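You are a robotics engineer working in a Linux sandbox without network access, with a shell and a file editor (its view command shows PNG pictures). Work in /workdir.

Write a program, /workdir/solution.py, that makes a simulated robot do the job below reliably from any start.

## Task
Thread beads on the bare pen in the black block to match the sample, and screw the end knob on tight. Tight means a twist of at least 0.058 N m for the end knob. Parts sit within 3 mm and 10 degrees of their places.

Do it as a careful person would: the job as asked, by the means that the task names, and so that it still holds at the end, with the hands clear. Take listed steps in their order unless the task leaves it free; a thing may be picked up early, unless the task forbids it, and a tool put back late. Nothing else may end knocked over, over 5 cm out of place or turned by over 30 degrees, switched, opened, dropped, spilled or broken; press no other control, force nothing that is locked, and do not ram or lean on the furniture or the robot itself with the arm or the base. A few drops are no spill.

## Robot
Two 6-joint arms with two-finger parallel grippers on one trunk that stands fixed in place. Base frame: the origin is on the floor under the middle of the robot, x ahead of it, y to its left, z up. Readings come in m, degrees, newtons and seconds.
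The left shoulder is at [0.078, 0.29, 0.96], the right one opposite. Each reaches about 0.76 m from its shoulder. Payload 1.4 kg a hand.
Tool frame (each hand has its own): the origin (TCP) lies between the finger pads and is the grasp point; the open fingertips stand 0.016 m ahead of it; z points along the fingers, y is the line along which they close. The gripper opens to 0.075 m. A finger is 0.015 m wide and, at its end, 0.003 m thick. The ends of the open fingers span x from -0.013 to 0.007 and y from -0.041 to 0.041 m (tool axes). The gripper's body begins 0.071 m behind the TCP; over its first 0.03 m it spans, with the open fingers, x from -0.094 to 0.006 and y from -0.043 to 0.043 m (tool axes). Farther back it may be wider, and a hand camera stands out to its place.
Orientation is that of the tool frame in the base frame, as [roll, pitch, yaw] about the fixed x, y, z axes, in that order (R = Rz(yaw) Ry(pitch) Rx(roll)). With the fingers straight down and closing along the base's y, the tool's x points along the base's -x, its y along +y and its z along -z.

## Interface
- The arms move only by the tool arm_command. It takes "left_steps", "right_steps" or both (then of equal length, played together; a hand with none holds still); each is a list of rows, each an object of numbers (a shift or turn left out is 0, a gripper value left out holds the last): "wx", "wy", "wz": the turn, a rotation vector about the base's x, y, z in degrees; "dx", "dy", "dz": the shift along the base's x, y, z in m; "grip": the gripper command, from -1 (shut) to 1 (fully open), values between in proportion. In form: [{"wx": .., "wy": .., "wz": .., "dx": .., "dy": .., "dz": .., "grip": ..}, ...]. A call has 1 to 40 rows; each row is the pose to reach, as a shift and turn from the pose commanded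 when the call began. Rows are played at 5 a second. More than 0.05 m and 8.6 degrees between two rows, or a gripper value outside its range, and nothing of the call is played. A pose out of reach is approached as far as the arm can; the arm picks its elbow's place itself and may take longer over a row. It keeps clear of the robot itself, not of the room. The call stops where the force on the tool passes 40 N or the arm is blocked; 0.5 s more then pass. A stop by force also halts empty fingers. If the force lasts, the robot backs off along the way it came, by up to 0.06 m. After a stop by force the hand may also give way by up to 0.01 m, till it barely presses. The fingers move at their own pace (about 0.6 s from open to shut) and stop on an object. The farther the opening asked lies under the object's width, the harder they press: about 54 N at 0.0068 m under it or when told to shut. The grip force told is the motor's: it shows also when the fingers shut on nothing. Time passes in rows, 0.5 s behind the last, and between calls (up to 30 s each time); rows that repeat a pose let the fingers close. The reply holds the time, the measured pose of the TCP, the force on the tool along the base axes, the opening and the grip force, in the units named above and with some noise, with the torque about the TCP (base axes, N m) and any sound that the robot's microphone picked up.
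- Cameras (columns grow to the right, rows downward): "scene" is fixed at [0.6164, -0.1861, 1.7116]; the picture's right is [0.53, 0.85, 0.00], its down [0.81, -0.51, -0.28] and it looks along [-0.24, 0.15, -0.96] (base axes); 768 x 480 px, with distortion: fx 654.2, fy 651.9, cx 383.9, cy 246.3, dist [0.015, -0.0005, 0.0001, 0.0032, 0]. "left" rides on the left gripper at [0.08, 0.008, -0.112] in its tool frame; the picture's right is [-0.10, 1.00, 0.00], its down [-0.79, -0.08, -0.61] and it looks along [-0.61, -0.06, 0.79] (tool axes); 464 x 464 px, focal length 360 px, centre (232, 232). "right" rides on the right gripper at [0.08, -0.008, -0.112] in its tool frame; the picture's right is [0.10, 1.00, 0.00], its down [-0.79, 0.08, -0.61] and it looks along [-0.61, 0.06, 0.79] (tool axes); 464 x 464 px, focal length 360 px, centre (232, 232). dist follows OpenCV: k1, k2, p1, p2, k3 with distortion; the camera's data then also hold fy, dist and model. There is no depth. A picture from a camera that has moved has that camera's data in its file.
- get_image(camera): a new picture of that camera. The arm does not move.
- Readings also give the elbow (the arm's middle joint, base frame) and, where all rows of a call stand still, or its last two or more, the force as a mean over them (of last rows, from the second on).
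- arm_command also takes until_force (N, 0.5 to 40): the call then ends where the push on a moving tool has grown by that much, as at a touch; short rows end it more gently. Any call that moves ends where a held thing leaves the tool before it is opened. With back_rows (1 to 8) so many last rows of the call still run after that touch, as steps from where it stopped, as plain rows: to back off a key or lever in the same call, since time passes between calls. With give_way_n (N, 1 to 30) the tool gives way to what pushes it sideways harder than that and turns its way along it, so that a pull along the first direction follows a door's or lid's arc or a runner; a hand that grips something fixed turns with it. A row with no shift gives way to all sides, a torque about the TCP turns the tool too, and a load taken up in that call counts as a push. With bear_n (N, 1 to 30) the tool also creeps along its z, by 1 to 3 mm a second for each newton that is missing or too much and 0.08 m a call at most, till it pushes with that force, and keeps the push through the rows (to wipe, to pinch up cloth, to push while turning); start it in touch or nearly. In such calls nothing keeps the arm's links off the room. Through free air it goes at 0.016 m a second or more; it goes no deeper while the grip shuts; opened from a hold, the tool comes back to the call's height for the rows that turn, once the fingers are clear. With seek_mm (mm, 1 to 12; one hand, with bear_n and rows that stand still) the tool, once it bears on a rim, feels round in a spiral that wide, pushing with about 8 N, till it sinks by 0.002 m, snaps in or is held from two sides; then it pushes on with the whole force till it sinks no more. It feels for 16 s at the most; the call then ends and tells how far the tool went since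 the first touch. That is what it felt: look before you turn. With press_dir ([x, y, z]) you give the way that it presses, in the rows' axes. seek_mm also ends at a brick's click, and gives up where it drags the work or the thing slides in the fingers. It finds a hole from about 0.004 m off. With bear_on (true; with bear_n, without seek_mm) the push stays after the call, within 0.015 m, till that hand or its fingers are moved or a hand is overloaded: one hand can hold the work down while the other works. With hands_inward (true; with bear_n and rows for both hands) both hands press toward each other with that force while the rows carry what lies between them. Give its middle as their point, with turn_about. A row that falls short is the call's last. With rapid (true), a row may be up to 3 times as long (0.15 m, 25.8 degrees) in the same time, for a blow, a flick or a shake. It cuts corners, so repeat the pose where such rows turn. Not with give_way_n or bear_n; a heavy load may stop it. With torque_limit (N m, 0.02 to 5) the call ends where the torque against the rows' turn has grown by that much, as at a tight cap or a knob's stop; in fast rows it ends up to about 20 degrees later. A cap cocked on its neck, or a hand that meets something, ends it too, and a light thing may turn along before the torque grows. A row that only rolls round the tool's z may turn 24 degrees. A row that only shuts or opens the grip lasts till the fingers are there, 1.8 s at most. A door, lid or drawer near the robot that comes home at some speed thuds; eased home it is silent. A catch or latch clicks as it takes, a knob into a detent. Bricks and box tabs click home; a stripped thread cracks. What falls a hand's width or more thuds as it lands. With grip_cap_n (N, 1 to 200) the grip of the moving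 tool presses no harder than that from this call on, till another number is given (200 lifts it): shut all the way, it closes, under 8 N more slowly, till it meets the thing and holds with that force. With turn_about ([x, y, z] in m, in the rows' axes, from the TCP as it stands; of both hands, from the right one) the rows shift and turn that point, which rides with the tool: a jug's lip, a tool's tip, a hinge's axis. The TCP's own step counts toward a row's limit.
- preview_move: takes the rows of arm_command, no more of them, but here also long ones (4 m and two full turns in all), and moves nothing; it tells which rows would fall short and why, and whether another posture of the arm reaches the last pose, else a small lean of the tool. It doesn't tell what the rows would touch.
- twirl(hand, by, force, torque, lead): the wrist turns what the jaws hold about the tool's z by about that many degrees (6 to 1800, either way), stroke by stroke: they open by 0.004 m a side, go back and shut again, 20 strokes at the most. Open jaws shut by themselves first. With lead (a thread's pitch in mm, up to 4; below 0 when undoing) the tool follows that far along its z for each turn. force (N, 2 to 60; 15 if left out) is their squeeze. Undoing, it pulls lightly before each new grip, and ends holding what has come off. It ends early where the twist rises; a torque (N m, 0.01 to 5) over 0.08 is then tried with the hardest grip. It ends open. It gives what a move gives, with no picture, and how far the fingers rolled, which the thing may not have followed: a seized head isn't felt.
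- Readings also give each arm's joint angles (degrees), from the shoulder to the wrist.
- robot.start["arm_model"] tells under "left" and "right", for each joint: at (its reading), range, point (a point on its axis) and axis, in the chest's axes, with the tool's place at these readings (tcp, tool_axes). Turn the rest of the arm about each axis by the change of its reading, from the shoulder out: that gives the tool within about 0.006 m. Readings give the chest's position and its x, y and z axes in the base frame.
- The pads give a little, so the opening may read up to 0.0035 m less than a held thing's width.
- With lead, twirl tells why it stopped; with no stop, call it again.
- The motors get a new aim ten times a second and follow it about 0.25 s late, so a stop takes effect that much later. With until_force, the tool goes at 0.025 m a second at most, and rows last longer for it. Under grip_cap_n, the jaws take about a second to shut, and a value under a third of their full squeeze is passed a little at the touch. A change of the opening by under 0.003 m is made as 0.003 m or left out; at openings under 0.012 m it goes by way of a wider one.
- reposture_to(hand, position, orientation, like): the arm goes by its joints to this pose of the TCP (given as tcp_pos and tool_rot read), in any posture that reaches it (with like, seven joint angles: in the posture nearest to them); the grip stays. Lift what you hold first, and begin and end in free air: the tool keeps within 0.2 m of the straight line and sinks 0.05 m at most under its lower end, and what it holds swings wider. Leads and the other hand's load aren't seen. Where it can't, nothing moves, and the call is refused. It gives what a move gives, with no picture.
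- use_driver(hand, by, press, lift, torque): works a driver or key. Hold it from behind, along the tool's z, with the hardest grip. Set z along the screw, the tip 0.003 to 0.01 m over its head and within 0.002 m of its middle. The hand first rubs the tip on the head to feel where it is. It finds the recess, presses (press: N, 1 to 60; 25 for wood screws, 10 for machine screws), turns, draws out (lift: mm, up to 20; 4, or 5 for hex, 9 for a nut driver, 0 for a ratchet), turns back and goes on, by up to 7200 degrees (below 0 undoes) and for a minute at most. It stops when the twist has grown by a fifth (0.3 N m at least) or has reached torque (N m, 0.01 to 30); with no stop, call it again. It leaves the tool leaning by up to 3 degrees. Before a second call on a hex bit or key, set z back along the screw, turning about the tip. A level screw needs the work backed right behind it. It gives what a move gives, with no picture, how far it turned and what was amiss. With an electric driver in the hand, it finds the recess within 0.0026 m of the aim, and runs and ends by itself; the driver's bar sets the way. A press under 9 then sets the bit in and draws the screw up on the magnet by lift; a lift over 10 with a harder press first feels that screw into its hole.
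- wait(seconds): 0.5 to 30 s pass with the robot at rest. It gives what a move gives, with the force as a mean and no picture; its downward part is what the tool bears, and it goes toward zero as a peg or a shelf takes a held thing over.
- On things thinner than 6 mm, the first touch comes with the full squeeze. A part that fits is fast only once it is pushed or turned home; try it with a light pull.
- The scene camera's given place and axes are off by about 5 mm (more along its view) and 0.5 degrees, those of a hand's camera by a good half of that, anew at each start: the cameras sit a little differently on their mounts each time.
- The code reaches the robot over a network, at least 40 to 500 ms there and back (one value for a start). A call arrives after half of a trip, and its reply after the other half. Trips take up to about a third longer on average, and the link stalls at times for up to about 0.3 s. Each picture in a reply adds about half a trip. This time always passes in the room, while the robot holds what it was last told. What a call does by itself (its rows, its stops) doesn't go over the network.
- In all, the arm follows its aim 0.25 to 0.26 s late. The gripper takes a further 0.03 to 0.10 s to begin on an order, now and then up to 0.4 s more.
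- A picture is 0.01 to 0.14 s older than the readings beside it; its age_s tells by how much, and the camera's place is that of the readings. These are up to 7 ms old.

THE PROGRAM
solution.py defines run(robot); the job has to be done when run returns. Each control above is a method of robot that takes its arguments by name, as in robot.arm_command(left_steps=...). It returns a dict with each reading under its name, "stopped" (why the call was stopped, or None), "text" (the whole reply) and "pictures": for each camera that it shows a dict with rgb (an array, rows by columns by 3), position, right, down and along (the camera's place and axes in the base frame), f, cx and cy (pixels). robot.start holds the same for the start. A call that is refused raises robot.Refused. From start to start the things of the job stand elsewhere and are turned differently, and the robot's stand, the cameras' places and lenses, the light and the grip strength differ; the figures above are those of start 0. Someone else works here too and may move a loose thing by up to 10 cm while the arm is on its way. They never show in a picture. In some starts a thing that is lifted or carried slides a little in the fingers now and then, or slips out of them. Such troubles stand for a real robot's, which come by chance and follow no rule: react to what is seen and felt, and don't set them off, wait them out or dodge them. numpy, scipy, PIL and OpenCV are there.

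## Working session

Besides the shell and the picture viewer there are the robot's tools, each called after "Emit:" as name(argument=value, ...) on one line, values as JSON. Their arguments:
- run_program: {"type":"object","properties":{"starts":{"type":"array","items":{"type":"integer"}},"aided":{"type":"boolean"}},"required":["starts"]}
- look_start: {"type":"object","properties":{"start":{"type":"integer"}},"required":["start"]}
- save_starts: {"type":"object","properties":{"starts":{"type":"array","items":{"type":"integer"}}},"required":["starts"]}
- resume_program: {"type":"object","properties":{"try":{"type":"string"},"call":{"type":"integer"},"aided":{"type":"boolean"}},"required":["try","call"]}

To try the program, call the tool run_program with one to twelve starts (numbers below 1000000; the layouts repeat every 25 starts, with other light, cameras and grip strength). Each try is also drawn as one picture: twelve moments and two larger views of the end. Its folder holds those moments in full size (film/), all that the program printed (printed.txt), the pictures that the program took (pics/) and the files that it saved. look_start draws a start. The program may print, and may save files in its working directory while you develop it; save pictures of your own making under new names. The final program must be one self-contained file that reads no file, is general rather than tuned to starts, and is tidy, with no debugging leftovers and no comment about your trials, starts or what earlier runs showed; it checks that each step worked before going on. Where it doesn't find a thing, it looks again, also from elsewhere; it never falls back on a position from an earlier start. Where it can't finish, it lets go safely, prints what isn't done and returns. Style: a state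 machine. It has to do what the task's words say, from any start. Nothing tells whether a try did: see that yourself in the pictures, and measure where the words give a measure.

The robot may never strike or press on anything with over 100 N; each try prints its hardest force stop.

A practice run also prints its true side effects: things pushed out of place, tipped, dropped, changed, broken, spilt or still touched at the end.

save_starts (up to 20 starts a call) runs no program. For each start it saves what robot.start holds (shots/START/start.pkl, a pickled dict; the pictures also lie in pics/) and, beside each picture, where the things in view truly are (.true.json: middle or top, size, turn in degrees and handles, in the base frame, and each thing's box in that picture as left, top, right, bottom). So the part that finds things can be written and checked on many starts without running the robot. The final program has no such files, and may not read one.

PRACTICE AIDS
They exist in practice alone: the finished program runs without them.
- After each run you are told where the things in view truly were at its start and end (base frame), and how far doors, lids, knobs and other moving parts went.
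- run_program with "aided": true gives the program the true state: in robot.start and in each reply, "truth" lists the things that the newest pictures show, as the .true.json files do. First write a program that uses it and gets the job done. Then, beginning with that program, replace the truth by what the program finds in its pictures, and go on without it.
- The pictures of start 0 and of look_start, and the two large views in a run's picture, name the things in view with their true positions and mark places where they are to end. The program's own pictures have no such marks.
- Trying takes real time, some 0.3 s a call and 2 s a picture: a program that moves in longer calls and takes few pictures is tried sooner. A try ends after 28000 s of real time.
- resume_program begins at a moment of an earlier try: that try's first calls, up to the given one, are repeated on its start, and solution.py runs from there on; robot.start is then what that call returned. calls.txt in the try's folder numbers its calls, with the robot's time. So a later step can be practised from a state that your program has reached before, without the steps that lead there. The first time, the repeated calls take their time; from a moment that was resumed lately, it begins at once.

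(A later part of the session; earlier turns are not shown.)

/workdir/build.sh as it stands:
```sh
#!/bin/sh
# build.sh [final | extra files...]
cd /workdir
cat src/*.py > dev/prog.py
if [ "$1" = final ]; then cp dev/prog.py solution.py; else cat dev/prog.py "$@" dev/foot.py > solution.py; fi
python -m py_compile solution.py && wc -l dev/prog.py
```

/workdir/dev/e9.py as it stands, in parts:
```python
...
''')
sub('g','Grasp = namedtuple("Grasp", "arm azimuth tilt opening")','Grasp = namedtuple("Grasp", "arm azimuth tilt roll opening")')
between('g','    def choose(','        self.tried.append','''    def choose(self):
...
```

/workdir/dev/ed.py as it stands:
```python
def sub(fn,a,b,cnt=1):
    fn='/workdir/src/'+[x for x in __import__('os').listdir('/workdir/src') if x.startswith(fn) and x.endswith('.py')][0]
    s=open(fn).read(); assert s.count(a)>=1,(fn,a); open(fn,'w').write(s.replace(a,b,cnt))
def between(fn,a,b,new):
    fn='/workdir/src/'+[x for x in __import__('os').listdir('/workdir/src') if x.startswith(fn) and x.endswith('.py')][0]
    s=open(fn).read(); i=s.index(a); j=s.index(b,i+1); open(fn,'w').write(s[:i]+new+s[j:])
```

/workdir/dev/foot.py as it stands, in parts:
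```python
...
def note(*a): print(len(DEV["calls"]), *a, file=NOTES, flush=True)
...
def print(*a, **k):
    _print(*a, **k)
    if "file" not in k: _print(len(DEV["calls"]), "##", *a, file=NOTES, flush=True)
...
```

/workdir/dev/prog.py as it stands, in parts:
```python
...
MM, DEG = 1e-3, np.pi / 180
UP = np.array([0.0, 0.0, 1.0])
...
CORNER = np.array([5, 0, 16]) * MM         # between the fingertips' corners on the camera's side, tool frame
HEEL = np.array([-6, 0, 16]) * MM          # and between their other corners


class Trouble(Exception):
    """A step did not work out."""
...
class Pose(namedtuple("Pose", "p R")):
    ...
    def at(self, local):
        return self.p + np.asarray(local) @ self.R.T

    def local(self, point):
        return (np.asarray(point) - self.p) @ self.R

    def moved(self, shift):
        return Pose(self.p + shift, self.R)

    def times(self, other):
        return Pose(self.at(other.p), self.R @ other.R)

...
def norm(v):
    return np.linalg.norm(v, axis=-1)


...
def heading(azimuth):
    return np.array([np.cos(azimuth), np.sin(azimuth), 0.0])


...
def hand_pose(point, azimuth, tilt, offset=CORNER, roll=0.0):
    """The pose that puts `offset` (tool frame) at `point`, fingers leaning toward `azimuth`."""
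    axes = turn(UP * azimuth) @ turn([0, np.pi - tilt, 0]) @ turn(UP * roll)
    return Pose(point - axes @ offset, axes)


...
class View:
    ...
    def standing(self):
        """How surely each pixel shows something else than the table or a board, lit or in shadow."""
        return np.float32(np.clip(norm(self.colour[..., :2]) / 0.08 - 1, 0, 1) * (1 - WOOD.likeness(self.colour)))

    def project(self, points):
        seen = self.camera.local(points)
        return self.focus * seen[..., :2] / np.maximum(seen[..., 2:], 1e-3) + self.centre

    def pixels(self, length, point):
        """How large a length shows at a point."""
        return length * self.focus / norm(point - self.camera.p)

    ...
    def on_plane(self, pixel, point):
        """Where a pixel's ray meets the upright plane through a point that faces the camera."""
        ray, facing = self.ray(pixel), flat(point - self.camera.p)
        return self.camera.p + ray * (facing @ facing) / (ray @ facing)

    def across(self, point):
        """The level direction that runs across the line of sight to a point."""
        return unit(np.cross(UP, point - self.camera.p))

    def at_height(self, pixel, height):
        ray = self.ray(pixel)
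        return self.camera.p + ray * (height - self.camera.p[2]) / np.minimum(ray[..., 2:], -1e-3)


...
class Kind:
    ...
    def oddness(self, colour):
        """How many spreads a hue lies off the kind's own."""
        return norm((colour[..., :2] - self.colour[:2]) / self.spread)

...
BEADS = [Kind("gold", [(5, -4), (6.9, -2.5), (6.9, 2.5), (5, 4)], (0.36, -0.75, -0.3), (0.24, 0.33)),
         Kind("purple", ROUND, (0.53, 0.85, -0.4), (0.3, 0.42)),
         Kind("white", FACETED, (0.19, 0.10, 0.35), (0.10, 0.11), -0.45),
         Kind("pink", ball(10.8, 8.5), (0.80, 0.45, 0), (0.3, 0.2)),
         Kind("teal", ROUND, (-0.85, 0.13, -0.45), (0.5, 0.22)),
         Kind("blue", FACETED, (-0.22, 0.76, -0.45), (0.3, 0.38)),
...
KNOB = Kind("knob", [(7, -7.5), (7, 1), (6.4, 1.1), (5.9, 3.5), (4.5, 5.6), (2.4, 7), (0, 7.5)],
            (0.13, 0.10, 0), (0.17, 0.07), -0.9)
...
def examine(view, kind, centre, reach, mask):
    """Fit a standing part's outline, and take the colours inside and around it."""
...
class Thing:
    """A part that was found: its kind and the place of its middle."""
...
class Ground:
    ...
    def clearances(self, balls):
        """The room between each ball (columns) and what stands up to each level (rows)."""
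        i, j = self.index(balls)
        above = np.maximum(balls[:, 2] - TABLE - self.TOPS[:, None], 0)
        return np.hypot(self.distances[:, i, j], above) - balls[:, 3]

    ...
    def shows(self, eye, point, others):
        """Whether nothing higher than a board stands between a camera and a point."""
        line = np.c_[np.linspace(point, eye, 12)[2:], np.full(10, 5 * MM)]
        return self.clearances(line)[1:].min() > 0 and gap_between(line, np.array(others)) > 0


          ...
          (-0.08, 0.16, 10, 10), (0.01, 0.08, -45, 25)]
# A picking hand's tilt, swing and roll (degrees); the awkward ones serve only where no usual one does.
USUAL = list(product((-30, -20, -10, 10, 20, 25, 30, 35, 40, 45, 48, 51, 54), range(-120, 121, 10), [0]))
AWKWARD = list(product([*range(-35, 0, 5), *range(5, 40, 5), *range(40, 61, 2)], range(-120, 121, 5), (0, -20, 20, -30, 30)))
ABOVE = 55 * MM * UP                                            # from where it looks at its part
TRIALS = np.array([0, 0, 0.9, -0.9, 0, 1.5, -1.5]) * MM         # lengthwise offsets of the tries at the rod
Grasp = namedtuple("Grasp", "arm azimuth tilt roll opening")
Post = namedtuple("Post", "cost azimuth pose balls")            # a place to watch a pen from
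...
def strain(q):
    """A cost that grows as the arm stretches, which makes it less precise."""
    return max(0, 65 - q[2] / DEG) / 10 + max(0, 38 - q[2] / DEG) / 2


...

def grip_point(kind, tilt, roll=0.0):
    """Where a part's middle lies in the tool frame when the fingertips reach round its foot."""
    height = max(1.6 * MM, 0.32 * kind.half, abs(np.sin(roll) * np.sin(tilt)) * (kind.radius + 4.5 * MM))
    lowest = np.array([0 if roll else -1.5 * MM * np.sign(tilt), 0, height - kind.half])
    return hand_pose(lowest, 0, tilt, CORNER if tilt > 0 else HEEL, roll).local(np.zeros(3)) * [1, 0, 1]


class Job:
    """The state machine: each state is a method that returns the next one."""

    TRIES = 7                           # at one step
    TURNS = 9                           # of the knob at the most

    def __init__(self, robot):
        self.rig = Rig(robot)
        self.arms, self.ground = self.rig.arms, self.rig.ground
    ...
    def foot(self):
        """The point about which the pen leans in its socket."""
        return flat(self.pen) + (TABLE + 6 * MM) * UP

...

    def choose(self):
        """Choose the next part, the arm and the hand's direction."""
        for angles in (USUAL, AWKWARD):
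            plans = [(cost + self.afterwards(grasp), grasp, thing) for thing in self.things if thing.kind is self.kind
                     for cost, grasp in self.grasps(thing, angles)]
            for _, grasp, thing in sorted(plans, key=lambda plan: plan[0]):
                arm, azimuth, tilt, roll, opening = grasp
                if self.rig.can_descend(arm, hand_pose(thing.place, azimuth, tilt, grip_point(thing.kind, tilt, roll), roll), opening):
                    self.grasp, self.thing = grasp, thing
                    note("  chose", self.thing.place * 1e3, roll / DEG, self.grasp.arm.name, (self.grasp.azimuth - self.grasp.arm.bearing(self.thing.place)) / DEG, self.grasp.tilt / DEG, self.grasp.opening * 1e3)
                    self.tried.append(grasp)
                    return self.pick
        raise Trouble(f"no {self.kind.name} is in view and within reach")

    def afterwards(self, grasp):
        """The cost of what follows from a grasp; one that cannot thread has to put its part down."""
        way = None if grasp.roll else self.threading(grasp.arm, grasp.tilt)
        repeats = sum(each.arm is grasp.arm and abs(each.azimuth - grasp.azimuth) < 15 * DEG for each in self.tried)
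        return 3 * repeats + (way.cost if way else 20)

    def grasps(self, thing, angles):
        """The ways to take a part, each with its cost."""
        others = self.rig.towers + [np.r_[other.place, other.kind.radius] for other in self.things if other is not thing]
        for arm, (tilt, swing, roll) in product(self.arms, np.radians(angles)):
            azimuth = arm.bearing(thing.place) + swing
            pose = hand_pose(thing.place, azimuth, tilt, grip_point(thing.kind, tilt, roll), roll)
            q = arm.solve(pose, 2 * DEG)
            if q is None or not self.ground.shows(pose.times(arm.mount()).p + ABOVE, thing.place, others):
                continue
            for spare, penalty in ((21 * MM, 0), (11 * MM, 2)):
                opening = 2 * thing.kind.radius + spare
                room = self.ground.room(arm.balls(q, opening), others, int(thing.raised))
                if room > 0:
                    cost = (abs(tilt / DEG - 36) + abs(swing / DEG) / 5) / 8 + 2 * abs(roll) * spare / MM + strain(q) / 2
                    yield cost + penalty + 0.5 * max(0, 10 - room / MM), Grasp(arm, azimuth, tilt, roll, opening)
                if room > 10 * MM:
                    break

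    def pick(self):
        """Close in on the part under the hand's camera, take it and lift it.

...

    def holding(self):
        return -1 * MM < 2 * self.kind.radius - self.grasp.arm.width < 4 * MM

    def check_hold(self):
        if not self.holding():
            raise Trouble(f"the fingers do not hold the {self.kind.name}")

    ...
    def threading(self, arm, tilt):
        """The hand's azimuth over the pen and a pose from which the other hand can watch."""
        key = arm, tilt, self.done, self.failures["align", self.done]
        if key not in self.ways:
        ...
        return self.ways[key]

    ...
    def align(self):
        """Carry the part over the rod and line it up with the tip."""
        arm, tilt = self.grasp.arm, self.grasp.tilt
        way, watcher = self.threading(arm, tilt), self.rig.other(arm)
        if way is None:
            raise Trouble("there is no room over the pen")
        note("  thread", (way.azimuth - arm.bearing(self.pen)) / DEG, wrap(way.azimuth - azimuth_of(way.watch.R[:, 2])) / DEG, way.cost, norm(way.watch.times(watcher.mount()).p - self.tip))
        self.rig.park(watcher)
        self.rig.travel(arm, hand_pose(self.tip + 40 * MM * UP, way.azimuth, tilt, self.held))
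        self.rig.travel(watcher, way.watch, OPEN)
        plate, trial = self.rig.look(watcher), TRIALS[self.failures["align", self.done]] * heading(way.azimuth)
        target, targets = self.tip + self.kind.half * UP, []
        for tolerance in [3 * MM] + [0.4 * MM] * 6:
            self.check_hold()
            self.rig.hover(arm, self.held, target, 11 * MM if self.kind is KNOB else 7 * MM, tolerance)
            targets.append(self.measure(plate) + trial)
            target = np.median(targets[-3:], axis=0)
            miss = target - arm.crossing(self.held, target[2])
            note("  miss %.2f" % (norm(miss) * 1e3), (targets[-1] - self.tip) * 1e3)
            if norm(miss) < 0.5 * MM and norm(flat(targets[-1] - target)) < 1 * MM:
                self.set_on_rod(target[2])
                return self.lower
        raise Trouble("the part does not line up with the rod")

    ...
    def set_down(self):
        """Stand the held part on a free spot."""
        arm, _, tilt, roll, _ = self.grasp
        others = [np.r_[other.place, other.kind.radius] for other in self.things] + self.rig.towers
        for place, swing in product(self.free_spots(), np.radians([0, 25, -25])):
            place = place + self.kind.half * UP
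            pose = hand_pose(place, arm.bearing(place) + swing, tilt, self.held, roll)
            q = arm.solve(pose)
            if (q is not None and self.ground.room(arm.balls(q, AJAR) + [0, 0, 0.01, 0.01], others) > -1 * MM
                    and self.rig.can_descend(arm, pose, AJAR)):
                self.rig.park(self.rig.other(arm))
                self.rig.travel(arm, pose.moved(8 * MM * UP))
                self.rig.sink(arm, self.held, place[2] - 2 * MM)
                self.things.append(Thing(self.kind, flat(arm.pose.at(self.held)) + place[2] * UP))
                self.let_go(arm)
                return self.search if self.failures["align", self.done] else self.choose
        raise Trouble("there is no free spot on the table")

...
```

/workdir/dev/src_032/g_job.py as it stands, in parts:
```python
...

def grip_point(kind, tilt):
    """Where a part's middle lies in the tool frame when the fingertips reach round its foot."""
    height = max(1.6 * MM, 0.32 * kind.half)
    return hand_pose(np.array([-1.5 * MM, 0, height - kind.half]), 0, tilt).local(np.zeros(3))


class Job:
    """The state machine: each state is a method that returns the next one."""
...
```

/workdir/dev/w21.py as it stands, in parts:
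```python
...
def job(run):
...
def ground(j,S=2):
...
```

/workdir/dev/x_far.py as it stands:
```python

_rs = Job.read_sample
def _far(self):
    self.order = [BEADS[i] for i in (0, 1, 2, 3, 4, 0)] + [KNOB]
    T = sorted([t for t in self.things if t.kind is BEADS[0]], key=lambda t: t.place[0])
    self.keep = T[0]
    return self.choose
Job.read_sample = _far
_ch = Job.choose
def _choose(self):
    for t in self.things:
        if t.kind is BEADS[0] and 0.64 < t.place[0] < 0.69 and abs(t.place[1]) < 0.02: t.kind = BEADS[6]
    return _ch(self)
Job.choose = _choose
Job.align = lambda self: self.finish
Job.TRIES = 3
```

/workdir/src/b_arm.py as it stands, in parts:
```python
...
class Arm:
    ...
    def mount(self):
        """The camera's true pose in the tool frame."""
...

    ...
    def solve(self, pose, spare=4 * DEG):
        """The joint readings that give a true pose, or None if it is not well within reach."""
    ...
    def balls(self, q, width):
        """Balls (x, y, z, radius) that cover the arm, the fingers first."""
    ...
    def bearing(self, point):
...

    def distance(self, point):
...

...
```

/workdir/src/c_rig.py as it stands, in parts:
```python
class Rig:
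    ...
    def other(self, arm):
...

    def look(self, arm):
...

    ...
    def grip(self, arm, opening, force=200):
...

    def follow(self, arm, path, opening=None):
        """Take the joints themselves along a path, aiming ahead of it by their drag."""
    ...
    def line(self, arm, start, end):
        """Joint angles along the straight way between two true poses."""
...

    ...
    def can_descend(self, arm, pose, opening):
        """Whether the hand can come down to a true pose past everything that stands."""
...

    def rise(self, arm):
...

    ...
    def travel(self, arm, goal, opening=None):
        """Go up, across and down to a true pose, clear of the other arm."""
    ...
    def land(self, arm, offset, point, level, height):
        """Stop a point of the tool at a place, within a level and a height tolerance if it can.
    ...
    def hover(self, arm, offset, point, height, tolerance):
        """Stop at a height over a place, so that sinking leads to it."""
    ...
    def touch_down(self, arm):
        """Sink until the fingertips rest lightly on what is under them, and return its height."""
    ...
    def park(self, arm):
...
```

View /workdir/dev/a.png

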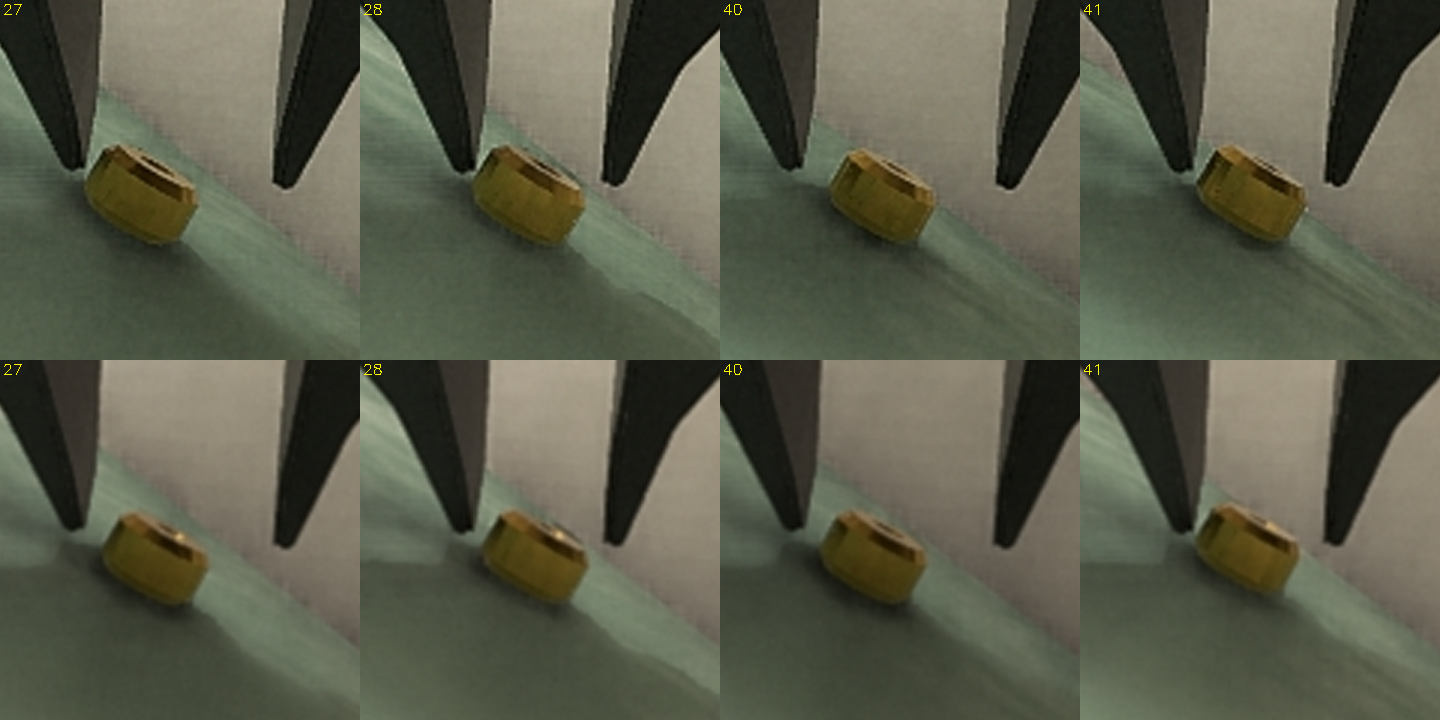

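```bash
cd /workdir/dev; cp -r ../src src_036; cat ed.py; cat > e13.py <<'E'
from ed import *
sub('g','''# A picking hand's tilt, swing and roll (degrees); the awkward ones serve only where no usual one does.
USUAL = list(product((-30, -20, -10, 10, 20, 25, 30, 35, 40, 45, 48, 51, 54), range(-120, 121, 10), [0]))
AWKWARD = list(product([*range(-35, 0, 5), *range(5, 40, 5), *range(40, 61, 2)], range(-120, 121, 5), (0, -20, 20, -30, 30)))
''','''# A picking hand's tilt and swing (degrees); the fine ones serve only where no usual one does.
USUAL = list(product((-30, -20, -10, 10, 20, 25, 30, 35, 40, 45, 48, 51, 54), range(-120, 121, 10)))
FINE = list(product([*range(-35, 0, 5), *range(5, 40, 5), *range(40, 55, 2)], range(-120, 121, 5)))
''')
sub('g','"arm azimuth tilt roll opening"','"arm azimuth tilt opening"')
between('g','def grip_point(','class Job:','''def grip_point(kind, tilt):
    """Where a part's middle lies in the tool frame when the fingertips reach round its foot."""
    lowest = np.array([-1.5 * MM * np.sign(tilt), 0, max(1.6 * MM, 0.32 * kind.half) - kind.half])
    return hand_pose(lowest, 0, tilt, CORNER if tilt > 0 else HEEL).local(np.zeros(3))


''')
between('g','    def choose(self):','    def holding(self):','''    def choose(self):
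        """Choose the next part, the arm and the hand's direction."""
        things = [thing for thing in self.things if thing.kind is self.kind]
        if not things:
            raise Trouble(f"no {self.kind.name} is in view")
        for angles in (USUAL, FINE):
            plans = [(cost + self.afterwards(grasp), grasp, thing)
                     for thing in things for cost, grasp in self.grasps(thing, angles)]
            for _, grasp, thing in sorted(plans, key=lambda plan: plan[0]):
                arm, azimuth, tilt, opening = grasp
                if self.rig.can_descend(arm, hand_pose(thing.place, azimuth, tilt, grip_point(thing.kind, tilt)), opening):
                    self.grasp, self.thing = grasp, thing
                    note("  chose", self.thing.place * 1e3, self.grasp.arm.name, (self.grasp.azimuth - self.grasp.arm.bearing(self.thing.place)) / DEG, self.grasp.tilt / DEG, self.grasp.opening * 1e3)
                    self.tried.append(grasp)
                    return self.pick
        self.thing = things[self.failures["rake", self.done] % len(things)]
        return self.rake

    def afterwards(self, grasp):
        """The cost of what follows from a grasp; one that cannot thread has to put its part down."""
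        way = self.threading(grasp.arm, grasp.tilt)
        repeats = sum(each.arm is grasp.arm and abs(each.azimuth - grasp.azimuth) < 15 * DEG for each in self.tried)
        return 3 * repeats + (way.cost if way else 20)

    def obstacles(self, but=None):
        """Balls that cover the pens and the loose parts."""
        return self.rig.towers + [np.r_[thing.place, thing.kind.radius] for thing in self.things if thing is not but]

    def grasps(self, thing, angles):
        """The ways to take a part, each with its cost."""
        others = self.obstacles(but=thing)
        for arm, (tilt, swing) in product(self.arms, np.radians(angles)):
            azimuth = arm.bearing(thing.place) + swing
            pose = hand_pose(thing.place, azimuth, tilt, grip_point(thing.kind, tilt))
            q = arm.solve(pose, 2 * DEG)
            if q is None or not self.ground.shows(pose.times(arm.mount()).p + ABOVE, thing.place, others):
                continue
            for spare, penalty in ((21 * MM, 0), (11 * MM, 2)):
                opening = 2 * thing.kind.radius + spare
                room = self.ground.room(arm.balls(q, opening), others, int(thing.raised))
                if room > 0:
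                    cost = (abs(tilt / DEG - 36) + abs(swing / DEG) / 5) / 8 + strain(q) / 2
                    yield cost + penalty + 0.5 * max(0, 10 - room / MM), Grasp(arm, azimuth, tilt, opening)
                if room > 10 * MM:
                    break

    def close_in(self, arm, pose, opening):
        """Go to above a pose at the chosen part, and return the hand's sighting of the part from there."""
        self.rig.park(self.rig.other(arm))
        self.rig.travel(arm, pose.moved(ABOVE), opening)
        self.things.remove(self.thing)
        seen = self.sight(arm, self.thing.place, 15 * MM)
        if seen.share < (0.2 if self.kind is KNOB else 0.6) or self.kind.oddness(seen.colour) > 1.3:
            raise Trouble(f"the {self.kind.name} is no longer where it was")
        return seen

    def pick(self):
        """Take the part under the hand's camera and lift it.

        A view from above and the height at which the fingertips touch down give the part's place;
        the flat view from between the fingers only centres it sideways.
        """
        arm, azimuth, tilt, opening = self.grasp
        offset = grip_point(self.kind, tilt)
        above = self.close_in(arm, hand_pose(self.thing.place, azimuth, tilt, offset), opening)
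        place = above.view.at_height(above.pixel, self.thing.place[2])
        self.rig.land(arm, offset, place + 22 * MM * UP, 3 * MM, 3 * MM)
        self.rig.hover(arm, offset, place, 2.5 * MM, 2.5 * MM)
        height = self.rig.touch_down(arm) + self.kind.half
        if abs(height - place[2]) > 6 * MM:
            raise Trouble("the fingertips meet something at another height than the part's foot")
        place = above.view.at_height(above.pixel, height)
        close = self.sight(arm, place, 3 * MM)
        if close.share > 0.6:
            side = close.view.across(place)
            place += side * (side @ (close.view.on_plane(close.pixel, place) - place))
        self.rig.land(arm, offset, place, 1.3 * MM, 0.9 * MM)
        if norm(place - arm.pose.at(offset)) > 3 * MM:
            raise Trouble("the fingers do not get to the part")
        self.rig.grip(arm, 0)
        self.held = arm.pose.local(place) * [1, 0, 1]
        self.check_hold()
        self.rig.rise(arm)
        return self.align if self.threading(arm, tilt) else self.set_down

    def rake_plan(self):
        """The arm, its pose and the point of its shut fingers that rests on the part's far side."""
        thing = self.thing
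        arm = min(self.arms, key=lambda each: each.distance(thing.place))
        azimuth, others = arm.bearing(thing.place), self.obstacles(but=thing)
        edge = thing.place + thing.kind.half * UP + 4 * MM * heading(azimuth)
        for tilt, side in product(np.radians(range(44, 63, 2)), (1, -1)) if not thing.raised else []:
            offset = NAIL * [1, -side, 1]
            pose = hand_pose(edge, azimuth, tilt, offset, side * 90 * DEG)
            ends = [arm.solve(pose.moved(-way * heading(azimuth)), 8 * DEG) for way in (0, DRAW)]
            if (all(q is not None and self.ground.room(arm.balls(q, 0), others) > 0 for q in ends)
                    and self.rig.can_descend(arm, pose, 0)):
                note("  rake", arm.name, tilt / DEG, side, ends[0] / DEG)
                return arm, pose, offset
        raise Trouble(f"the {self.kind.name} is out of reach")

    def rake(self):
        """Draw a part that no grasp reaches toward the robot, under the side of the shut fingers."""
        arm, pose, offset = self.rake_plan()
        above = self.close_in(arm, pose, 0)
        place = above.view.at_height(above.pixel, self.thing.place[2])
        edge, way = pose.at(offset) + place - self.thing.place, -DRAW * heading(arm.bearing(place))
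        self.rig.land(arm, offset, edge + 22 * MM * UP, 3 * MM, 3 * MM)
        self.rig.hover(arm, offset, edge, 6 * MM, 2 * MM)
        self.rig.touch_down(arm)
        note("  raking", (edge - arm.pose.at(offset)) * 1e3, self.rig.look(arm).id)
        start = arm.pose.moved(-10 * MM * UP)
        self.rig.follow(arm, self.rig.line(arm, start, start.moved(way)))
        note("  raked", (edge + way - arm.pose.at(offset)) * 1e3, self.rig.look(arm).id)
        self.rig.rise(arm)
        self.things.append(Thing(self.kind, place + way))
        return self.choose

    def sight(self, arm, place, reach):
        """A hand's sighting of the next part within reach of a place."""
        view, kind = self.rig.look(arm), self.kind
        mask = np.maximum(view.standing(), np.maximum(view.mask(kind), 0.4 * (kind is KNOB)))
        seen = examine(view, kind, place, view.pixels(reach, place), mask)
        if reach > 5 * MM:
            seen = examine(view, kind, view.at_height(seen.pixel, place[2]), 3, mask)
        note("  sight", view.id, kind.name, view.at_height(seen.pixel, place[2]) * 1e3, "%.2f %.2f" % (seen.share, kind.oddness(seen.colour)), seen.pixel - view.project(place))
        return seen

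''')
sub('g','''        arm, _, tilt, roll, _ = self.grasp
        others = [np.r_[other.place, other.kind.radius] for other in self.things] + self.rig.towers
''','''        arm, tilt, others = self.grasp.arm, self.grasp.tilt, self.obstacles()
''')
sub('g','tilt, self.held, roll)','tilt, self.held)')
sub('g','''TRIALS = ''','''DRAW = 45 * MM                                                  # how far a part out of reach is drawn nearer
TRIALS = ''')
sub('a','''and between their other corners
''','''and between their other corners
NAIL = np.array([-1, 3.5, 12]) * MM        # on the back of a shut fingertip
''')
E
python e13.py; cd ..; ./build.sh dev/x_far.py; cd dev; cat w21.py; python - <<'E'
from off import *
for s in (1,-1):
    P=hand_pose(np.zeros(3),0,55*DEG,np.zeros(3),s*90*DEG); print(s,P.at(NAIL*[1,-s,1])*1e3,P.at(NAIL*[1,s,1])*1e3)
E
```

```text
def sub(fn,a,b,cnt=1):
    fn='/workdir/src/'+[x for x in __import__('os').listdir('/workdir/src') if x.startswith(fn) and x.endswith('.py')][0]
    s=open(fn).read(); assert s.count(a)>=1,(fn,a); open(fn,'w').write(s.replace(a,b,cnt))
def between(fn,a,b,new):
    fn='/workdir/src/'+[x for x in __import__('os').listdir('/workdir/src') if x.startswith(fn) and x.endswith('.py')][0]
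    s=open(fn).read(); i=s.index(a); j=s.index(b,i+1); open(fn,'w').write(s[:i]+new+s[j:])
1615 dev/prog.py
from off import *
from w20 import survey_views
import sys
class R: Refused=Exception
def job(run):
    D=dev(run); A=arms_of(D); V=survey_views(D,A); R.start=D['start']; j=Job(R); j.rig.arms[:]=[A['left'],A['right']]
    for a in j.arms: find_fingertips(a,[v for v in V if v.arm is a])
    for v in V: v.place()
    calibrate(j.arms,V); j.update_things(V); j.order=[BEADS[i] for i in (0,1,2,3,4,0)]+[KNOB]
    return D,j
def ground(j,S=2):
    g=j.ground; im=np.zeros((*g.SIZE,3),np.uint8); im[g.room_mask>0]=(40,40,60); im[g.top>0]=(60,110,60)
    for l,c in zip(g.solid,[(200,170,100),(230,120,0),(255,0,0),(255,0,255),(120,0,255),(0,200,255),(255,255,255)]): im[l]=c
    im=cv2.resize(im,None,fx=S,fy=S,interpolation=0)
    for t in j.things: cv2.circle(im,tuple(np.int32((t.place[:2]-g.ORIGIN)/g.CELL*S+S/2)[::-1]),4,(255,255,0),1)
    return im[40*S:270*S,75*S:375*S][::-1,::-1].copy()
if __name__=='__main__':
    ims=[]
    for run in sys.argv[1:]:
        D,j=job(run); ims.append(lab(ground(j),run))
        print(run,'spots',len(list(j.free_spots())),' '.join('%s(%.0f,%.0f)%s:%d'%(t.kind.name,*t.place[:2]*1e3,'*'*int(t.raised),len(list(j.grasps(t)))) for t in j.things))
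    sheet(ims,3,'a.png')
1 [ 7.82 -1.   -9.75] [11.84 -1.   -4.02]
-1 [ 7.82  1.   -9.75] [11.84  1.   -4.02]
```

Emit:
run_program(starts=[110,135,160], aided=true)

```text
start 110: the program ran to its end; ended at 328 s after 114 calls; force stops 0; side effects: none; picture: runs/037_start110/film.png
truly, at the start (base frame, m): gold spacer bead middle [0.733, -0.039, 0.744], turned -95.0 degrees; purple round bead middle [0.38, 0.067, 0.747], turned 104.0 degrees; white faceted bead middle [0.482, 0.04, 0.745], turned -123.0 degrees; pink melon bead middle [0.469, -0.022, 0.748], turned -44.0 degrees; teal round bead middle [0.371, -0.079, 0.747], turned 6.0 degrees; gold spacer bead middle [0.661, 0.0, 0.744], turned -124.0 degrees; end knob middle [0.416, -0.056, 0.748], turned -157.0 degrees; pin board middle [0.529, -0.12, 0.747], turned -90.0 degrees; pin board middle [0.529, 0.14, 0.747], turned -90.0 degrees; blue faceted bead middle [0.555, -0.12, 0.755], turned -90.0 degrees; bare pen middle [0.561, 0.01, 0.822], turned -90.0 degrees; pen block middle [0.561, 0.01, 0.764], turned -90.0 degrees; yellow round bead middle [0.607, 0.14, 0.757], turned -90.0 degrees; sample stand middle [0.605, 0.252, 0.823], turned -51.0 degrees; sliding lid middle [0.516, 0.412, 0.749], turned 0.0 degrees
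truly, at the end (base frame, m): gold spacer bead middle [0.733, -0.039, 0.744], turned -95.0 degrees; purple round bead middle [0.38, 0.067, 0.747], turned 104.0 degrees; white faceted bead middle [0.482, 0.04, 0.745], turned -123.0 degrees; pink melon bead middle [0.469, -0.022, 0.748], turned -44.0 degrees; teal round bead middle [0.371, -0.079, 0.747], turned 6.0 degrees; gold spacer bead middle [0.661, 0.0, 0.744], turned -124.0 degrees; end knob middle [0.416, -0.056, 0.748], turned -157.0 degrees
rake: the gold is out of reach
rake: the gold is out of reach
rake: the gold is out of reach
not done: threading the gold, threading the purple, threading the white, threading the pink, threading the teal, threading the gold, threading the knob, tightening the knob, the check against the sample
calls 114 views 46 real 94 cpu 17 rss 295 (-1, -1) (-1, -1)

start 135: the program ran to its end; ended at 334 s after 113 calls; force stops 0; side effects: none; picture: runs/037_start135/film.png
truly, at the start (base frame, m): gold spacer bead middle [0.734, -0.038, 0.744], turned -95.0 degrees; purple round bead middle [0.38, 0.067, 0.747], turned 104.0 degrees; white faceted bead middle [0.482, 0.04, 0.745], turned -123.0 degrees; pink melon bead middle [0.469, -0.022, 0.748], turned -44.0 degrees; teal round bead middle [0.371, -0.079, 0.747], turned 6.0 degrees; gold spacer bead middle [0.661, 0.0, 0.744], turned -124.0 degrees; end knob middle [0.416, -0.056, 0.748], turned -157.0 degrees; pin board middle [0.529, 0.14, 0.747], turned -90.0 degrees; pin board middle [0.529, -0.12, 0.747], turned -90.0 degrees; bare pen middle [0.561, 0.01, 0.822], turned -90.0 degrees; blue faceted bead middle [0.555, -0.12, 0.755], turned -90.0 degrees; pen block middle [0.561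, 0.01, 0.764], turned -90.0 degrees; yellow round bead middle [0.607, 0.14, 0.757], turned -90.0 degrees; sample stand middle [0.605, 0.252, 0.823], turned -50.0 degrees; sliding lid middle [0.516, 0.412, 0.749], turned 0.0 degrees
truly, at the end (base frame, m): purple round bead middle [0.38, 0.067, 0.747], turned 104.0 degrees; white faceted bead middle [0.482, 0.04, 0.745], turned -123.0 degrees; pink melon bead middle [0.469, -0.022, 0.748], turned -44.0 degrees; teal round bead middle [0.371, -0.079, 0.747], turned 6.0 degrees; end knob middle [0.416, -0.056, 0.748], turned -157.0 degrees
rake: the gold is out of reach
rake: the gold is out of reach
rake: the gold is out of reach
not done: threading the gold, threading the purple, threading the white, threading the pink, threading the teal, threading the gold, threading the knob, tightening the knob, the check against the sample
calls 113 views 46 real 97 cpu 17 rss 293 (-1, -1) (-1, -1)

start 160: the program ran to its end; ended at 316 s after 114 calls; force stops 0; side effects: none; picture: runs/037_start160/film.png
truly, at the start (base frame, m): gold spacer bead middle [0.734, -0.038, 0.744], turned -95.0 degrees; purple round bead middle [0.38, 0.067, 0.747], turned 104.0 degrees; white faceted bead middle [0.482, 0.04, 0.745], turned -123.0 degrees; pink melon bead middle [0.469, -0.022, 0.748], turned -44.0 degrees; teal round bead middle [0.371, -0.079, 0.747], turned 6.0 degrees; gold spacer bead middle [0.661, 0.0, 0.744], turned -124.0 degrees; end knob middle [0.416, -0.056, 0.748], turned -157.0 degrees; pin board middle [0.529, 0.14, 0.747], turned -90.0 degrees; bare pen middle [0.561, 0.01, 0.822], turned -90.0 degrees; pin board middle [0.529, -0.12, 0.747], turned -90.0 degrees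; pen block middle [0.561, 0.01, 0.764], turned -90.0 degrees; blue faceted bead middle [0.555, -0.12, 0.755], turned -90.0 degrees; yellow round bead middle [0.607, 0.14, 0.757], turned -90.0 degrees; sample stand middle [0.605, 0.252, 0.823], turned -50.0 degrees; sliding lid middle [0.516, 0.412, 0.749], turned 0.0 degrees
truly, at the end (base frame, m): gold spacer bead middle [0.734, -0.038, 0.744], turned -95.0 degrees; purple round bead middle [0.38, 0.067, 0.747], turned 104.0 degrees; white faceted bead middle [0.482, 0.04, 0.745], turned -123.0 degrees; pink melon bead middle [0.469, -0.022, 0.748], turned -44.0 degrees; teal round bead middle [0.371, -0.079, 0.747], turned 6.0 degrees; gold spacer bead middle [0.661, 0.0, 0.744], turned -124.0 degrees; end knob middle [0.416, -0.056, 0.748], turned -157.0 degrees
rake: the gold is out of reach
rake: the gold is out of reach
rake: the gold is out of reach
not done: threading the gold, threading the purple, threading the white, threading the pink, threading the teal, threading the gold, threading the knob, tightening the knob, the check against the sample
calls 114 views 46 real 95 cpu 18 rss 293 (-1, -1) (-1, -1)
```

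```bash
cd /workdir/dev; cat > w42.py <<'E'
from w21 import *
prog.note=print
D,j=job('037_start110')
thing=max([t for t in j.things if t.kind is BEADS[0]],key=lambda t:t.place[0]); print(thing.place,j.arms[1].limits.T/DEG)
arm=j.arms[1]; azimuth, others = arm.bearing(thing.place), j.obstacles(but=thing)
edge = thing.place + thing.kind.half * UP + 4 * MM * heading(azimuth)
for tilt, side, swing in product(np.radians(range(44, 67, 4)), (1, -1),(-15,0,15)):
    offset = NAIL * [1, -side, 1]
    pose = hand_pose(edge, azimuth+swing*DEG, tilt, offset, side * 90 * DEG)
    ends = [arm.solve(pose.moved(-way * heading(azimuth)), 0 * DEG) for way in (0, DRAW)]
    if ends[0] is None: continue
    b=[arm.balls(q,0) for q in ends]
    print(round(tilt/DEG),side,swing,ends[0]/DEG,[round(1e3*j.ground.room(x,others)) for x in b],[np.unravel_index(j.ground.clearances(x)[:-1].argmin(),(6,len(x))) for x in b],j.rig.can_descend(arm,pose,0))
E
python w42.py
```

```text
[ 0.73 -0.05  0.74] [[-148.  -88.    2.  -88.    2. -118.]
 [ 173.  118.  175.   88.  178.  118.]]
48 1 -15 [ 20.35  86.01  30.11  15.17 100.41 103.54] [25, -5] [(np.int64(0), np.int64(29)), (np.int64(0), np.int64(19))] True
48 -1 15 [ 21.9   85.94  30.31  14.88  79.21 -95.74] [3, 3] [(np.int64(1), np.int64(31)), (np.int64(1), np.int64(31))] True
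52 1 -15 [ 20.56  82.06  41.54   3.69 101.24 102.91] [18, -7] [(np.int64(0), np.int64(26)), (np.int64(0), np.int64(19))] True
52 1 0 [16.89 85.68 34.16  6.52 86.52 91.23] [14, -13] [(np.int64(1), np.int64(37)), (np.int64(0), np.int64(26))] True
52 -1 0 [ 25.37  85.87  33.7    6.8   93.18 -83.46] [2, -18] [(np.int64(1), np.int64(31)), (np.int64(1), np.int64(31))] True
52 -1 15 [ 21.7   82.03  41.66   3.43  78.45 -95.12] [2, 2] [(np.int64(1), np.int64(31)), (np.int64(1), np.int64(31))] True
56 1 -15 [ 20.76  80.4   48.56  -5.69 102.03 102.21] [12, -8] [(np.int64(0), np.int64(29)), (np.int64(0), np.int64(26))] True
56 1 0 [16.84 83.08 43.07 -3.8  86.33 91.43] [10, -8] [(np.int64(1), np.int64(37)), (np.int64(0), np.int64(26))] True
56 -1 0 [ 25.43  83.21  42.73  -3.58  93.44 -83.66] [2, -18] [(np.int64(1), np.int64(31)), (np.int64(1), np.int64(31))] True
56 -1 15 [ 21.52  80.38  48.65  -5.96  77.74 -94.42] [2, 2] [(np.int64(1), np.int64(31)), (np.int64(1), np.int64(30))] True
60 1 -15 [ 20.95  79.91  53.44 -14.12 102.76 101.44] [5, -11] [(np.int64(0), np.int64(26)), (np.int64(0), np.int64(26))] True
60 1 0 [ 16.8   82.17  48.78 -12.61  86.16  91.65] [2, -2] [(np.int64(1), np.int64(37)), (np.int64(0), np.int64(26))] True
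60 1 15 [13.2  91.99 27.33  0.96 70.12 81.84] [6, 1] [(np.int64(1), np.int64(37)), (np.int64(0), np.int64(23))] True
60 -1 -15 [ 29.07  92.7   25.64   2.15 109.67 -74.04] [-24, -33] [(np.int64(1), np.int64(32)), (np.int64(1), np.int64(28))] False
60 -1 0 [ 25.5   82.27  48.48 -12.41  93.68 -83.89] [-2, -18] [(np.int64(1), np.int64(31)), (np.int64(1), np.int64(31))] True
60 -1 15 [ 21.36  79.91  53.52 -14.39  77.08 -93.65] [2, 1] [(np.int64(1), np.int64(31)), (np.int64(0), np.int64(22))] True
64 1 -15 [ 21.11  80.25  56.83 -21.92 103.42 100.59] [-1, -13] [(np.int64(0), np.int64(29)), (np.int64(0), np.int64(26))] True
64 1 0 [ 16.76  82.26  52.62 -20.57  86.01  91.89] [-3, -6] [(np.int64(1), np.int64(37)), (np.int64(0), np.int64(23))] True
64 1 15 [12.97 90.06 35.14 -9.07 69.17 83.14] [4, -6] [(np.int64(1), np.int64(44)), (np.int64(0), np.int64(23))] True
64 -1 -15 [ 29.31  90.45  34.08  -8.19 110.69 -75.35] [-26, -32] [(np.int64(1), np.int64(32)), (np.int64(1), np.int64(28))] False
64 -1 0 [ 25.55  82.35  52.35 -20.37  93.9  -84.15] [-6, -18] [(np.int64(0), np.int64(31)), (np.int64(1), np.int64(31))] True
64 -1 15 [ 21.21  80.27  56.88 -22.19  76.49 -92.82] [-1, -6] [(np.int64(1), np.int64(31)), (np.int64(0), np.int64(22))] True
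```

```bash
cd /workdir/dev; cat > e14.py <<'E'
from ed import *
between('g','    def rake_plan(self):','    def rake(self):','''    def rake_plan(self):
        """The arm, its roomiest pose and the point of its shut fingers that rests on the part's far side."""
        thing, plans = self.thing, []
        arm = min(self.arms, key=lambda each: each.distance(thing.place))
        bearing, others = arm.bearing(thing.place), self.obstacles(but=thing)
        edge = thing.place + thing.kind.half * UP + 4 * MM * heading(bearing)
        for tilt, swing, side in product(np.radians(range(40, 61, 2)), np.radians(range(-30, 31, 5)), (1, -1)):
            offset = NAIL * [1, -side, 1]
            pose = hand_pose(edge, bearing + swing, tilt, offset, side * 90 * DEG)
            ends = [arm.solve(pose.moved(-way * heading(bearing)), 8 * DEG) for way in (0, DRAW)]
            if all(q is not None for q in ends):
                plans.append((min(self.ground.room(arm.balls(q, 0), others) for q in ends), pose, offset))
        for room, pose, offset in sorted(plans, key=lambda plan: -plan[0]):
            if room > 0 and not thing.raised and self.rig.can_descend(arm, pose, 0):
                note("  rake", arm.name, room * 1e3, arm.solve(pose) / DEG)
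                return arm, pose, offset
        raise Trouble(f"the {self.kind.name} is out of reach")

''')
sub('g','DRAW = 45 * MM','DRAW = 35 * MM')
E
python e14.py; cd ..; ./build.sh dev/x_far.py; cd dev; cat > w42.py <<'E'
from w21 import *
prog.note=print
for run in ('037_start110','037_start135','037_start160'):
    D,j=job(run)
    thing=max([t for t in j.things if t.kind is BEADS[0]],key=lambda t:t.place[0]); j.thing=thing
    j.things=[t for t in j.things if t is thing or t.kind is not BEADS[0]]
    try: arm,pose,off=j.rake_plan()
    except Trouble as e: print(e)
    p=thing.place.copy()
    for d in (15,25,35,45):
        thing.place=p-d*MM*heading(j.arms[1].bearing(p)); j.tried=[]; print(d,j.choose().__name__)
E
python w42.py
```

```text
1617 dev/prog.py
  rake right 15.90935399884507 [ 21.53  86.41  29.06  16.83 104.91 107.91]
  chose [717.58 -53.98 744.  ] right -10.0 54.0 34.800000000000004
15 pick
  chose [708.21 -57.48 744.  ] right -20.0 51.0 34.800000000000004
25 pick
  chose [698.84 -60.98 744.  ] right -20.0 51.0 34.800000000000004
35 pick
  chose [689.48 -64.48 744.  ] right -20.0 48.0 34.800000000000004
45 pick
  rake right 16.444099579542307 [  19.4    85.7    32.15   13.51   69.46 -103.91]
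  chose [719.16 -53.67 744.  ] right -10.0 54.0 34.800000000000004
15 pick
  chose [709.79 -57.18 744.  ] right -20.0 51.0 34.800000000000004
25 pick
  chose [700.43 -60.68 744.  ] right -20.0 51.0 34.800000000000004
35 pick
  chose [691.06 -64.18 744.  ] right -20.0 51.0 34.800000000000004
45 pick
  rake right 17.38425871998451 [  18.19   87.07   28.69   17.32   64.97 -108.59]
  chose [717.53 -53.69 744.  ] right -10.0 54.0 34.800000000000004
15 pick
  chose [708.17 -57.19 744.  ] right -20.0 51.0 34.800000000000004
25 pick
  chose [698.81 -60.7  744.  ] right -20.0 51.0 34.800000000000004
35 pick
  chose [689.44 -64.21 744.  ] right -10.0 45.0 34.800000000000004
45 pick
```

```bash
cd /workdir/dev; cat > e15.py <<'E'
from ed import *
between('g','            if all(q is not None for q in ends):','        raise Trouble(f"the {self.kind.name} is out of reach")','''            if all(q is not None for q in ends):
                room = min(self.ground.room(arm.balls(q, 0), others) for q in ends)
                if room > 0:
                    plans.append((strain(ends[0]) + 0.5 * max(0, 12 - room / MM), pose, offset))
        for _, pose, offset in sorted(plans, key=lambda plan: plan[0]):
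            if not thing.raised and self.rig.can_descend(arm, pose, 0):
                note("  rake", arm.name, _, arm.solve(pose) / DEG)
                return arm, pose, offset
''')
E
python e15.py; cd ..; ./build.sh dev/x_far.py; cd dev; python w42.py | grep rake
```

```text
1619 dev/prog.py
  rake right 2.4250581309265065 [ 21.82  82.31  40.75   5.25 106.1  107.03]
  rake right 2.8642064432034986 [  19.23   83.79   37.73    7.84   68.74 -103.32]
  rake right 2.5564427206709843 [  19.21   82.86   39.44    7.03   68.73 -103.35]
```

Emit:
run_program(starts=[110,135,160], aided=true)

```text
start 110: the program ran to its end; ended at 382 s after 125 calls; force stops 0; side effects: none; picture: runs/038_start110/film.png
truly, at the start (base frame, m): gold spacer bead middle [0.733, -0.039, 0.744], turned -95.0 degrees; purple round bead middle [0.38, 0.067, 0.747], turned 104.0 degrees; white faceted bead middle [0.482, 0.04, 0.745], turned -123.0 degrees; pink melon bead middle [0.469, -0.022, 0.748], turned -44.0 degrees; teal round bead middle [0.371, -0.079, 0.747], turned 6.0 degrees; gold spacer bead middle [0.661, 0.0, 0.744], turned -124.0 degrees; end knob middle [0.416, -0.056, 0.748], turned -157.0 degrees; pin board middle [0.529, -0.12, 0.747], turned -90.0 degrees; pin board middle [0.529, 0.14, 0.747], turned -90.0 degrees; blue faceted bead middle [0.555, -0.12, 0.755], turned -90.0 degrees; bare pen middle [0.561, 0.01, 0.822], turned -90.0 degrees; pen block middle [0.561, 0.01, 0.764], turned -90.0 degrees; yellow round bead middle [0.607, 0.14, 0.757], turned -90.0 degrees; sample stand middle [0.605, 0.252, 0.823], turned -51.0 degrees; sliding lid middle [0.516, 0.412, 0.749], turned 0.0 degrees
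truly, at the end (base frame, m): gold spacer bead middle [0.355, 0.003, 0.744], turned -91.0 degrees; purple round bead middle [0.38, 0.067, 0.747], turned 104.0 degrees; white faceted bead middle [0.482, 0.04, 0.745], turned -123.0 degrees; pink melon bead middle [0.469, -0.022, 0.748], turned -44.0 degrees; teal round bead middle [0.371, -0.079, 0.747], turned 6.0 degrees; gold spacer bead middle [0.661, 0.0, 0.744], turned -124.0 degrees; end knob middle [0.416, -0.056, 0.748], turned -157.0 degrees
pick: a place is out of the right arm's reach
not done: threading the gold, threading the purple, threading the white, threading the pink, threading the teal, threading the gold, threading the knob, tightening the knob, the check against the sample
calls 125 views 42 real 123 cpu 14 rss 295 (-1, -1) (-1, -1)

start 135: the program ran to its end; ended at 377 s after 123 calls; force stops 0; side effects: none; picture: runs/038_start135/film.png
truly, at the start (base frame, m): gold spacer bead middle [0.734, -0.038, 0.744], turned -95.0 degrees; purple round bead middle [0.38, 0.067, 0.747], turned 104.0 degrees; white faceted bead middle [0.482, 0.04, 0.745], turned -123.0 degrees; pink melon bead middle [0.469, -0.022, 0.748], turned -44.0 degrees; teal round bead middle [0.371, -0.079, 0.747], turned 6.0 degrees; gold spacer bead middle [0.661, 0.0, 0.744], turned -124.0 degrees; end knob middle [0.416, -0.056, 0.748], turned -157.0 degrees; pin board middle [0.529, 0.14, 0.747], turned -90.0 degrees; pin board middle [0.529, -0.12, 0.747], turned -90.0 degrees; bare pen middle [0.561, 0.01, 0.822], turned -90.0 degrees; blue faceted bead middle [0.555, -0.12, 0.755], turned -90.0 degrees; pen block middle [0.561, 0.01, 0.764], turned -90.0 degrees; yellow round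 bead middle [0.607, 0.14, 0.757], turned -90.0 degrees; sample stand middle [0.605, 0.252, 0.823], turned -50.0 degrees; sliding lid middle [0.516, 0.412, 0.749], turned 0.0 degrees
truly, at the end (base frame, m): gold spacer bead middle [0.357, 0.003, 0.744], turned -93.0 degrees; purple round bead middle [0.38, 0.067, 0.747], turned 104.0 degrees; white faceted bead middle [0.482, 0.04, 0.745], turned -123.0 degrees; pink melon bead middle [0.469, -0.022, 0.748], turned -44.0 degrees; teal round bead middle [0.371, -0.079, 0.747], turned 6.0 degrees; end knob middle [0.416, -0.056, 0.748], turned -157.0 degrees
pick: the gold is no longer where it was
not done: threading the gold, threading the purple, threading the white, threading the pink, threading the teal, threading the gold, threading the knob, tightening the knob, the check against the sample
calls 123 views 42 real 123 cpu 14 rss 294 (-1, -1) (-1, -1)

start 160: the program ran to its end; ended at 380 s after 133 calls; force stops 1, the hardest at 40 N; side effects: none; picture: runs/038_start160/film.png
truly, at the start (base frame, m): gold spacer bead middle [0.734, -0.038, 0.744], turned -95.0 degrees; purple round bead middle [0.38, 0.067, 0.747], turned 104.0 degrees; white faceted bead middle [0.482, 0.04, 0.745], turned -123.0 degrees; pink melon bead middle [0.469, -0.022, 0.748], turned -44.0 degrees; teal round bead middle [0.371, -0.079, 0.747], turned 6.0 degrees; gold spacer bead middle [0.661, 0.0, 0.744], turned -124.0 degrees; end knob middle [0.416, -0.056, 0.748], turned -157.0 degrees; pin board middle [0.529, 0.14, 0.747], turned -90.0 degrees; bare pen middle [0.561, 0.01, 0.822], turned -90.0 degrees; pin board middle [0.529, -0.12, 0.747], turned -90.0 degrees; pen block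 middle [0.561, 0.01, 0.764], turned -90.0 degrees; blue faceted bead middle [0.555, -0.12, 0.755], turned -90.0 degrees; yellow round bead middle [0.607, 0.14, 0.757], turned -90.0 degrees; sample stand middle [0.605, 0.252, 0.823], turned -50.0 degrees; sliding lid middle [0.516, 0.412, 0.749], turned 0.0 degrees
truly, at the end (base frame, m): gold spacer bead middle [0.357, 0.005, 0.744], turned -87.0 degrees; purple round bead middle [0.38, 0.067, 0.747], turned 104.0 degrees; white faceted bead middle [0.482, 0.04, 0.745], turned -123.0 degrees; pink melon bead middle [0.469, -0.022, 0.748], turned -44.0 degrees; teal round bead middle [0.371, -0.079, 0.747], turned 6.0 degrees; gold spacer bead middle [0.661, 0.0, 0.744], turned -124.0 degrees; end knob middle [0.416, -0.056, 0.748], turned -157.0 degrees
is now the measured o
pick: the right arm stopped: stopped in row 3 (right hand): the force on the tool passed its limit at 40 N (the readings are from after the stop); the commanded pose is now the measured one
  !! 85 None ['stops so far: 1, the hardest at 40 N']
  !! 86 None ['stops so far: 1, the hardest at 40 N']
  !! 87 None ['stops so far: 1, the hardest at 40 N']
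  !! 88 None ['stops so far: 1, the hardest at 40 N']
  !! 89 None ['stops so far: 1, the hardest at 40 N']
  !! 90 None ['stops so far: 1, the hardest at 40 N']
  !! 91 None ['stops so far: 1, the hardest at 40 N']
  !! 93 None ['stops so far: 1, the hardest at 40 N']
  !! 95 None ['stops so far: 1, the hardest at 40 N']
  !! 97 None ['stops so far: 1, the hardest at 40 N']
  !! 99 None ['stops so far: 1, the hardest at 40 N']
  !! 101 None ['stops so far: 1, the hardest at 40 N']
  !! 102 None ['stops so far: 1, the hardest at 40 N']
  !! 104 None ['stops so far: 1, the hardest at 40 N']
  !! 106 None ['stops so far: 1, the hardest at 40 N']
  !! 108 None ['stops so far: 1, the hardest at 40 N']
  !! 110 None ['stops so far: 1, the hardest at 40 N']
  !! 112 None ['stops so far: 1, the hardest at 40 N']
  !! 113 None ['stops so far: 1, the hardest at 40 N']
  !! 115 None ['stops so far: 1, the hardest at 40 N']
  !! 116 None ['stops so far: 1, the hardest at 40 N']
  !! 117 None ['stops so far: 1, the hardest at 40 N']
  !! 118 None ['stops so far: 1, the hardest at 40 N']
  !! 120 None ['stops so far: 1, the hardest at 40 N']
  !! 121 None ['stops so far: 1, the hardest at 40 N']
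  !! 122 None ['stops so far: 1, the hardest at 40 N']
  !! 123 None ['stops so far: 1, the hardest at 40 N']
  !! 124 None ['stops so far: 1, the hardest at 40 N']
  !! 125 None ['stops so far: 1, the hardest at 40 N']
  !! 126 None ['stops so far: 1, the hardest at 40 N']
  !! 127 None ['stops so far: 1, the hardest at 40 N']
  !! 128 None ['stops so far: 1, the hardest at 40 N']
  !! 129 None ['stops so far: 1, the hardest at 40 N']
  !! 130 None ['stops so far: 1, the hardest at 40 N']
  !! 131 None ['stops so far: 1, the hardest at 40 N']
  !! 132 None ['stops so far: 1, the hardest at 40 N']
  !! 133 None ['stops so far: 1, the hardest at 40 N']
not done: threading the gold, threading the purple, threading the white, threading the pink, threading the teal, threading the gold, threading the knob, tightening the knob, the check against the sample
calls 133 views 43 real 123 cpu 14 rss 295 (-1, -1) (-1, -1)
```

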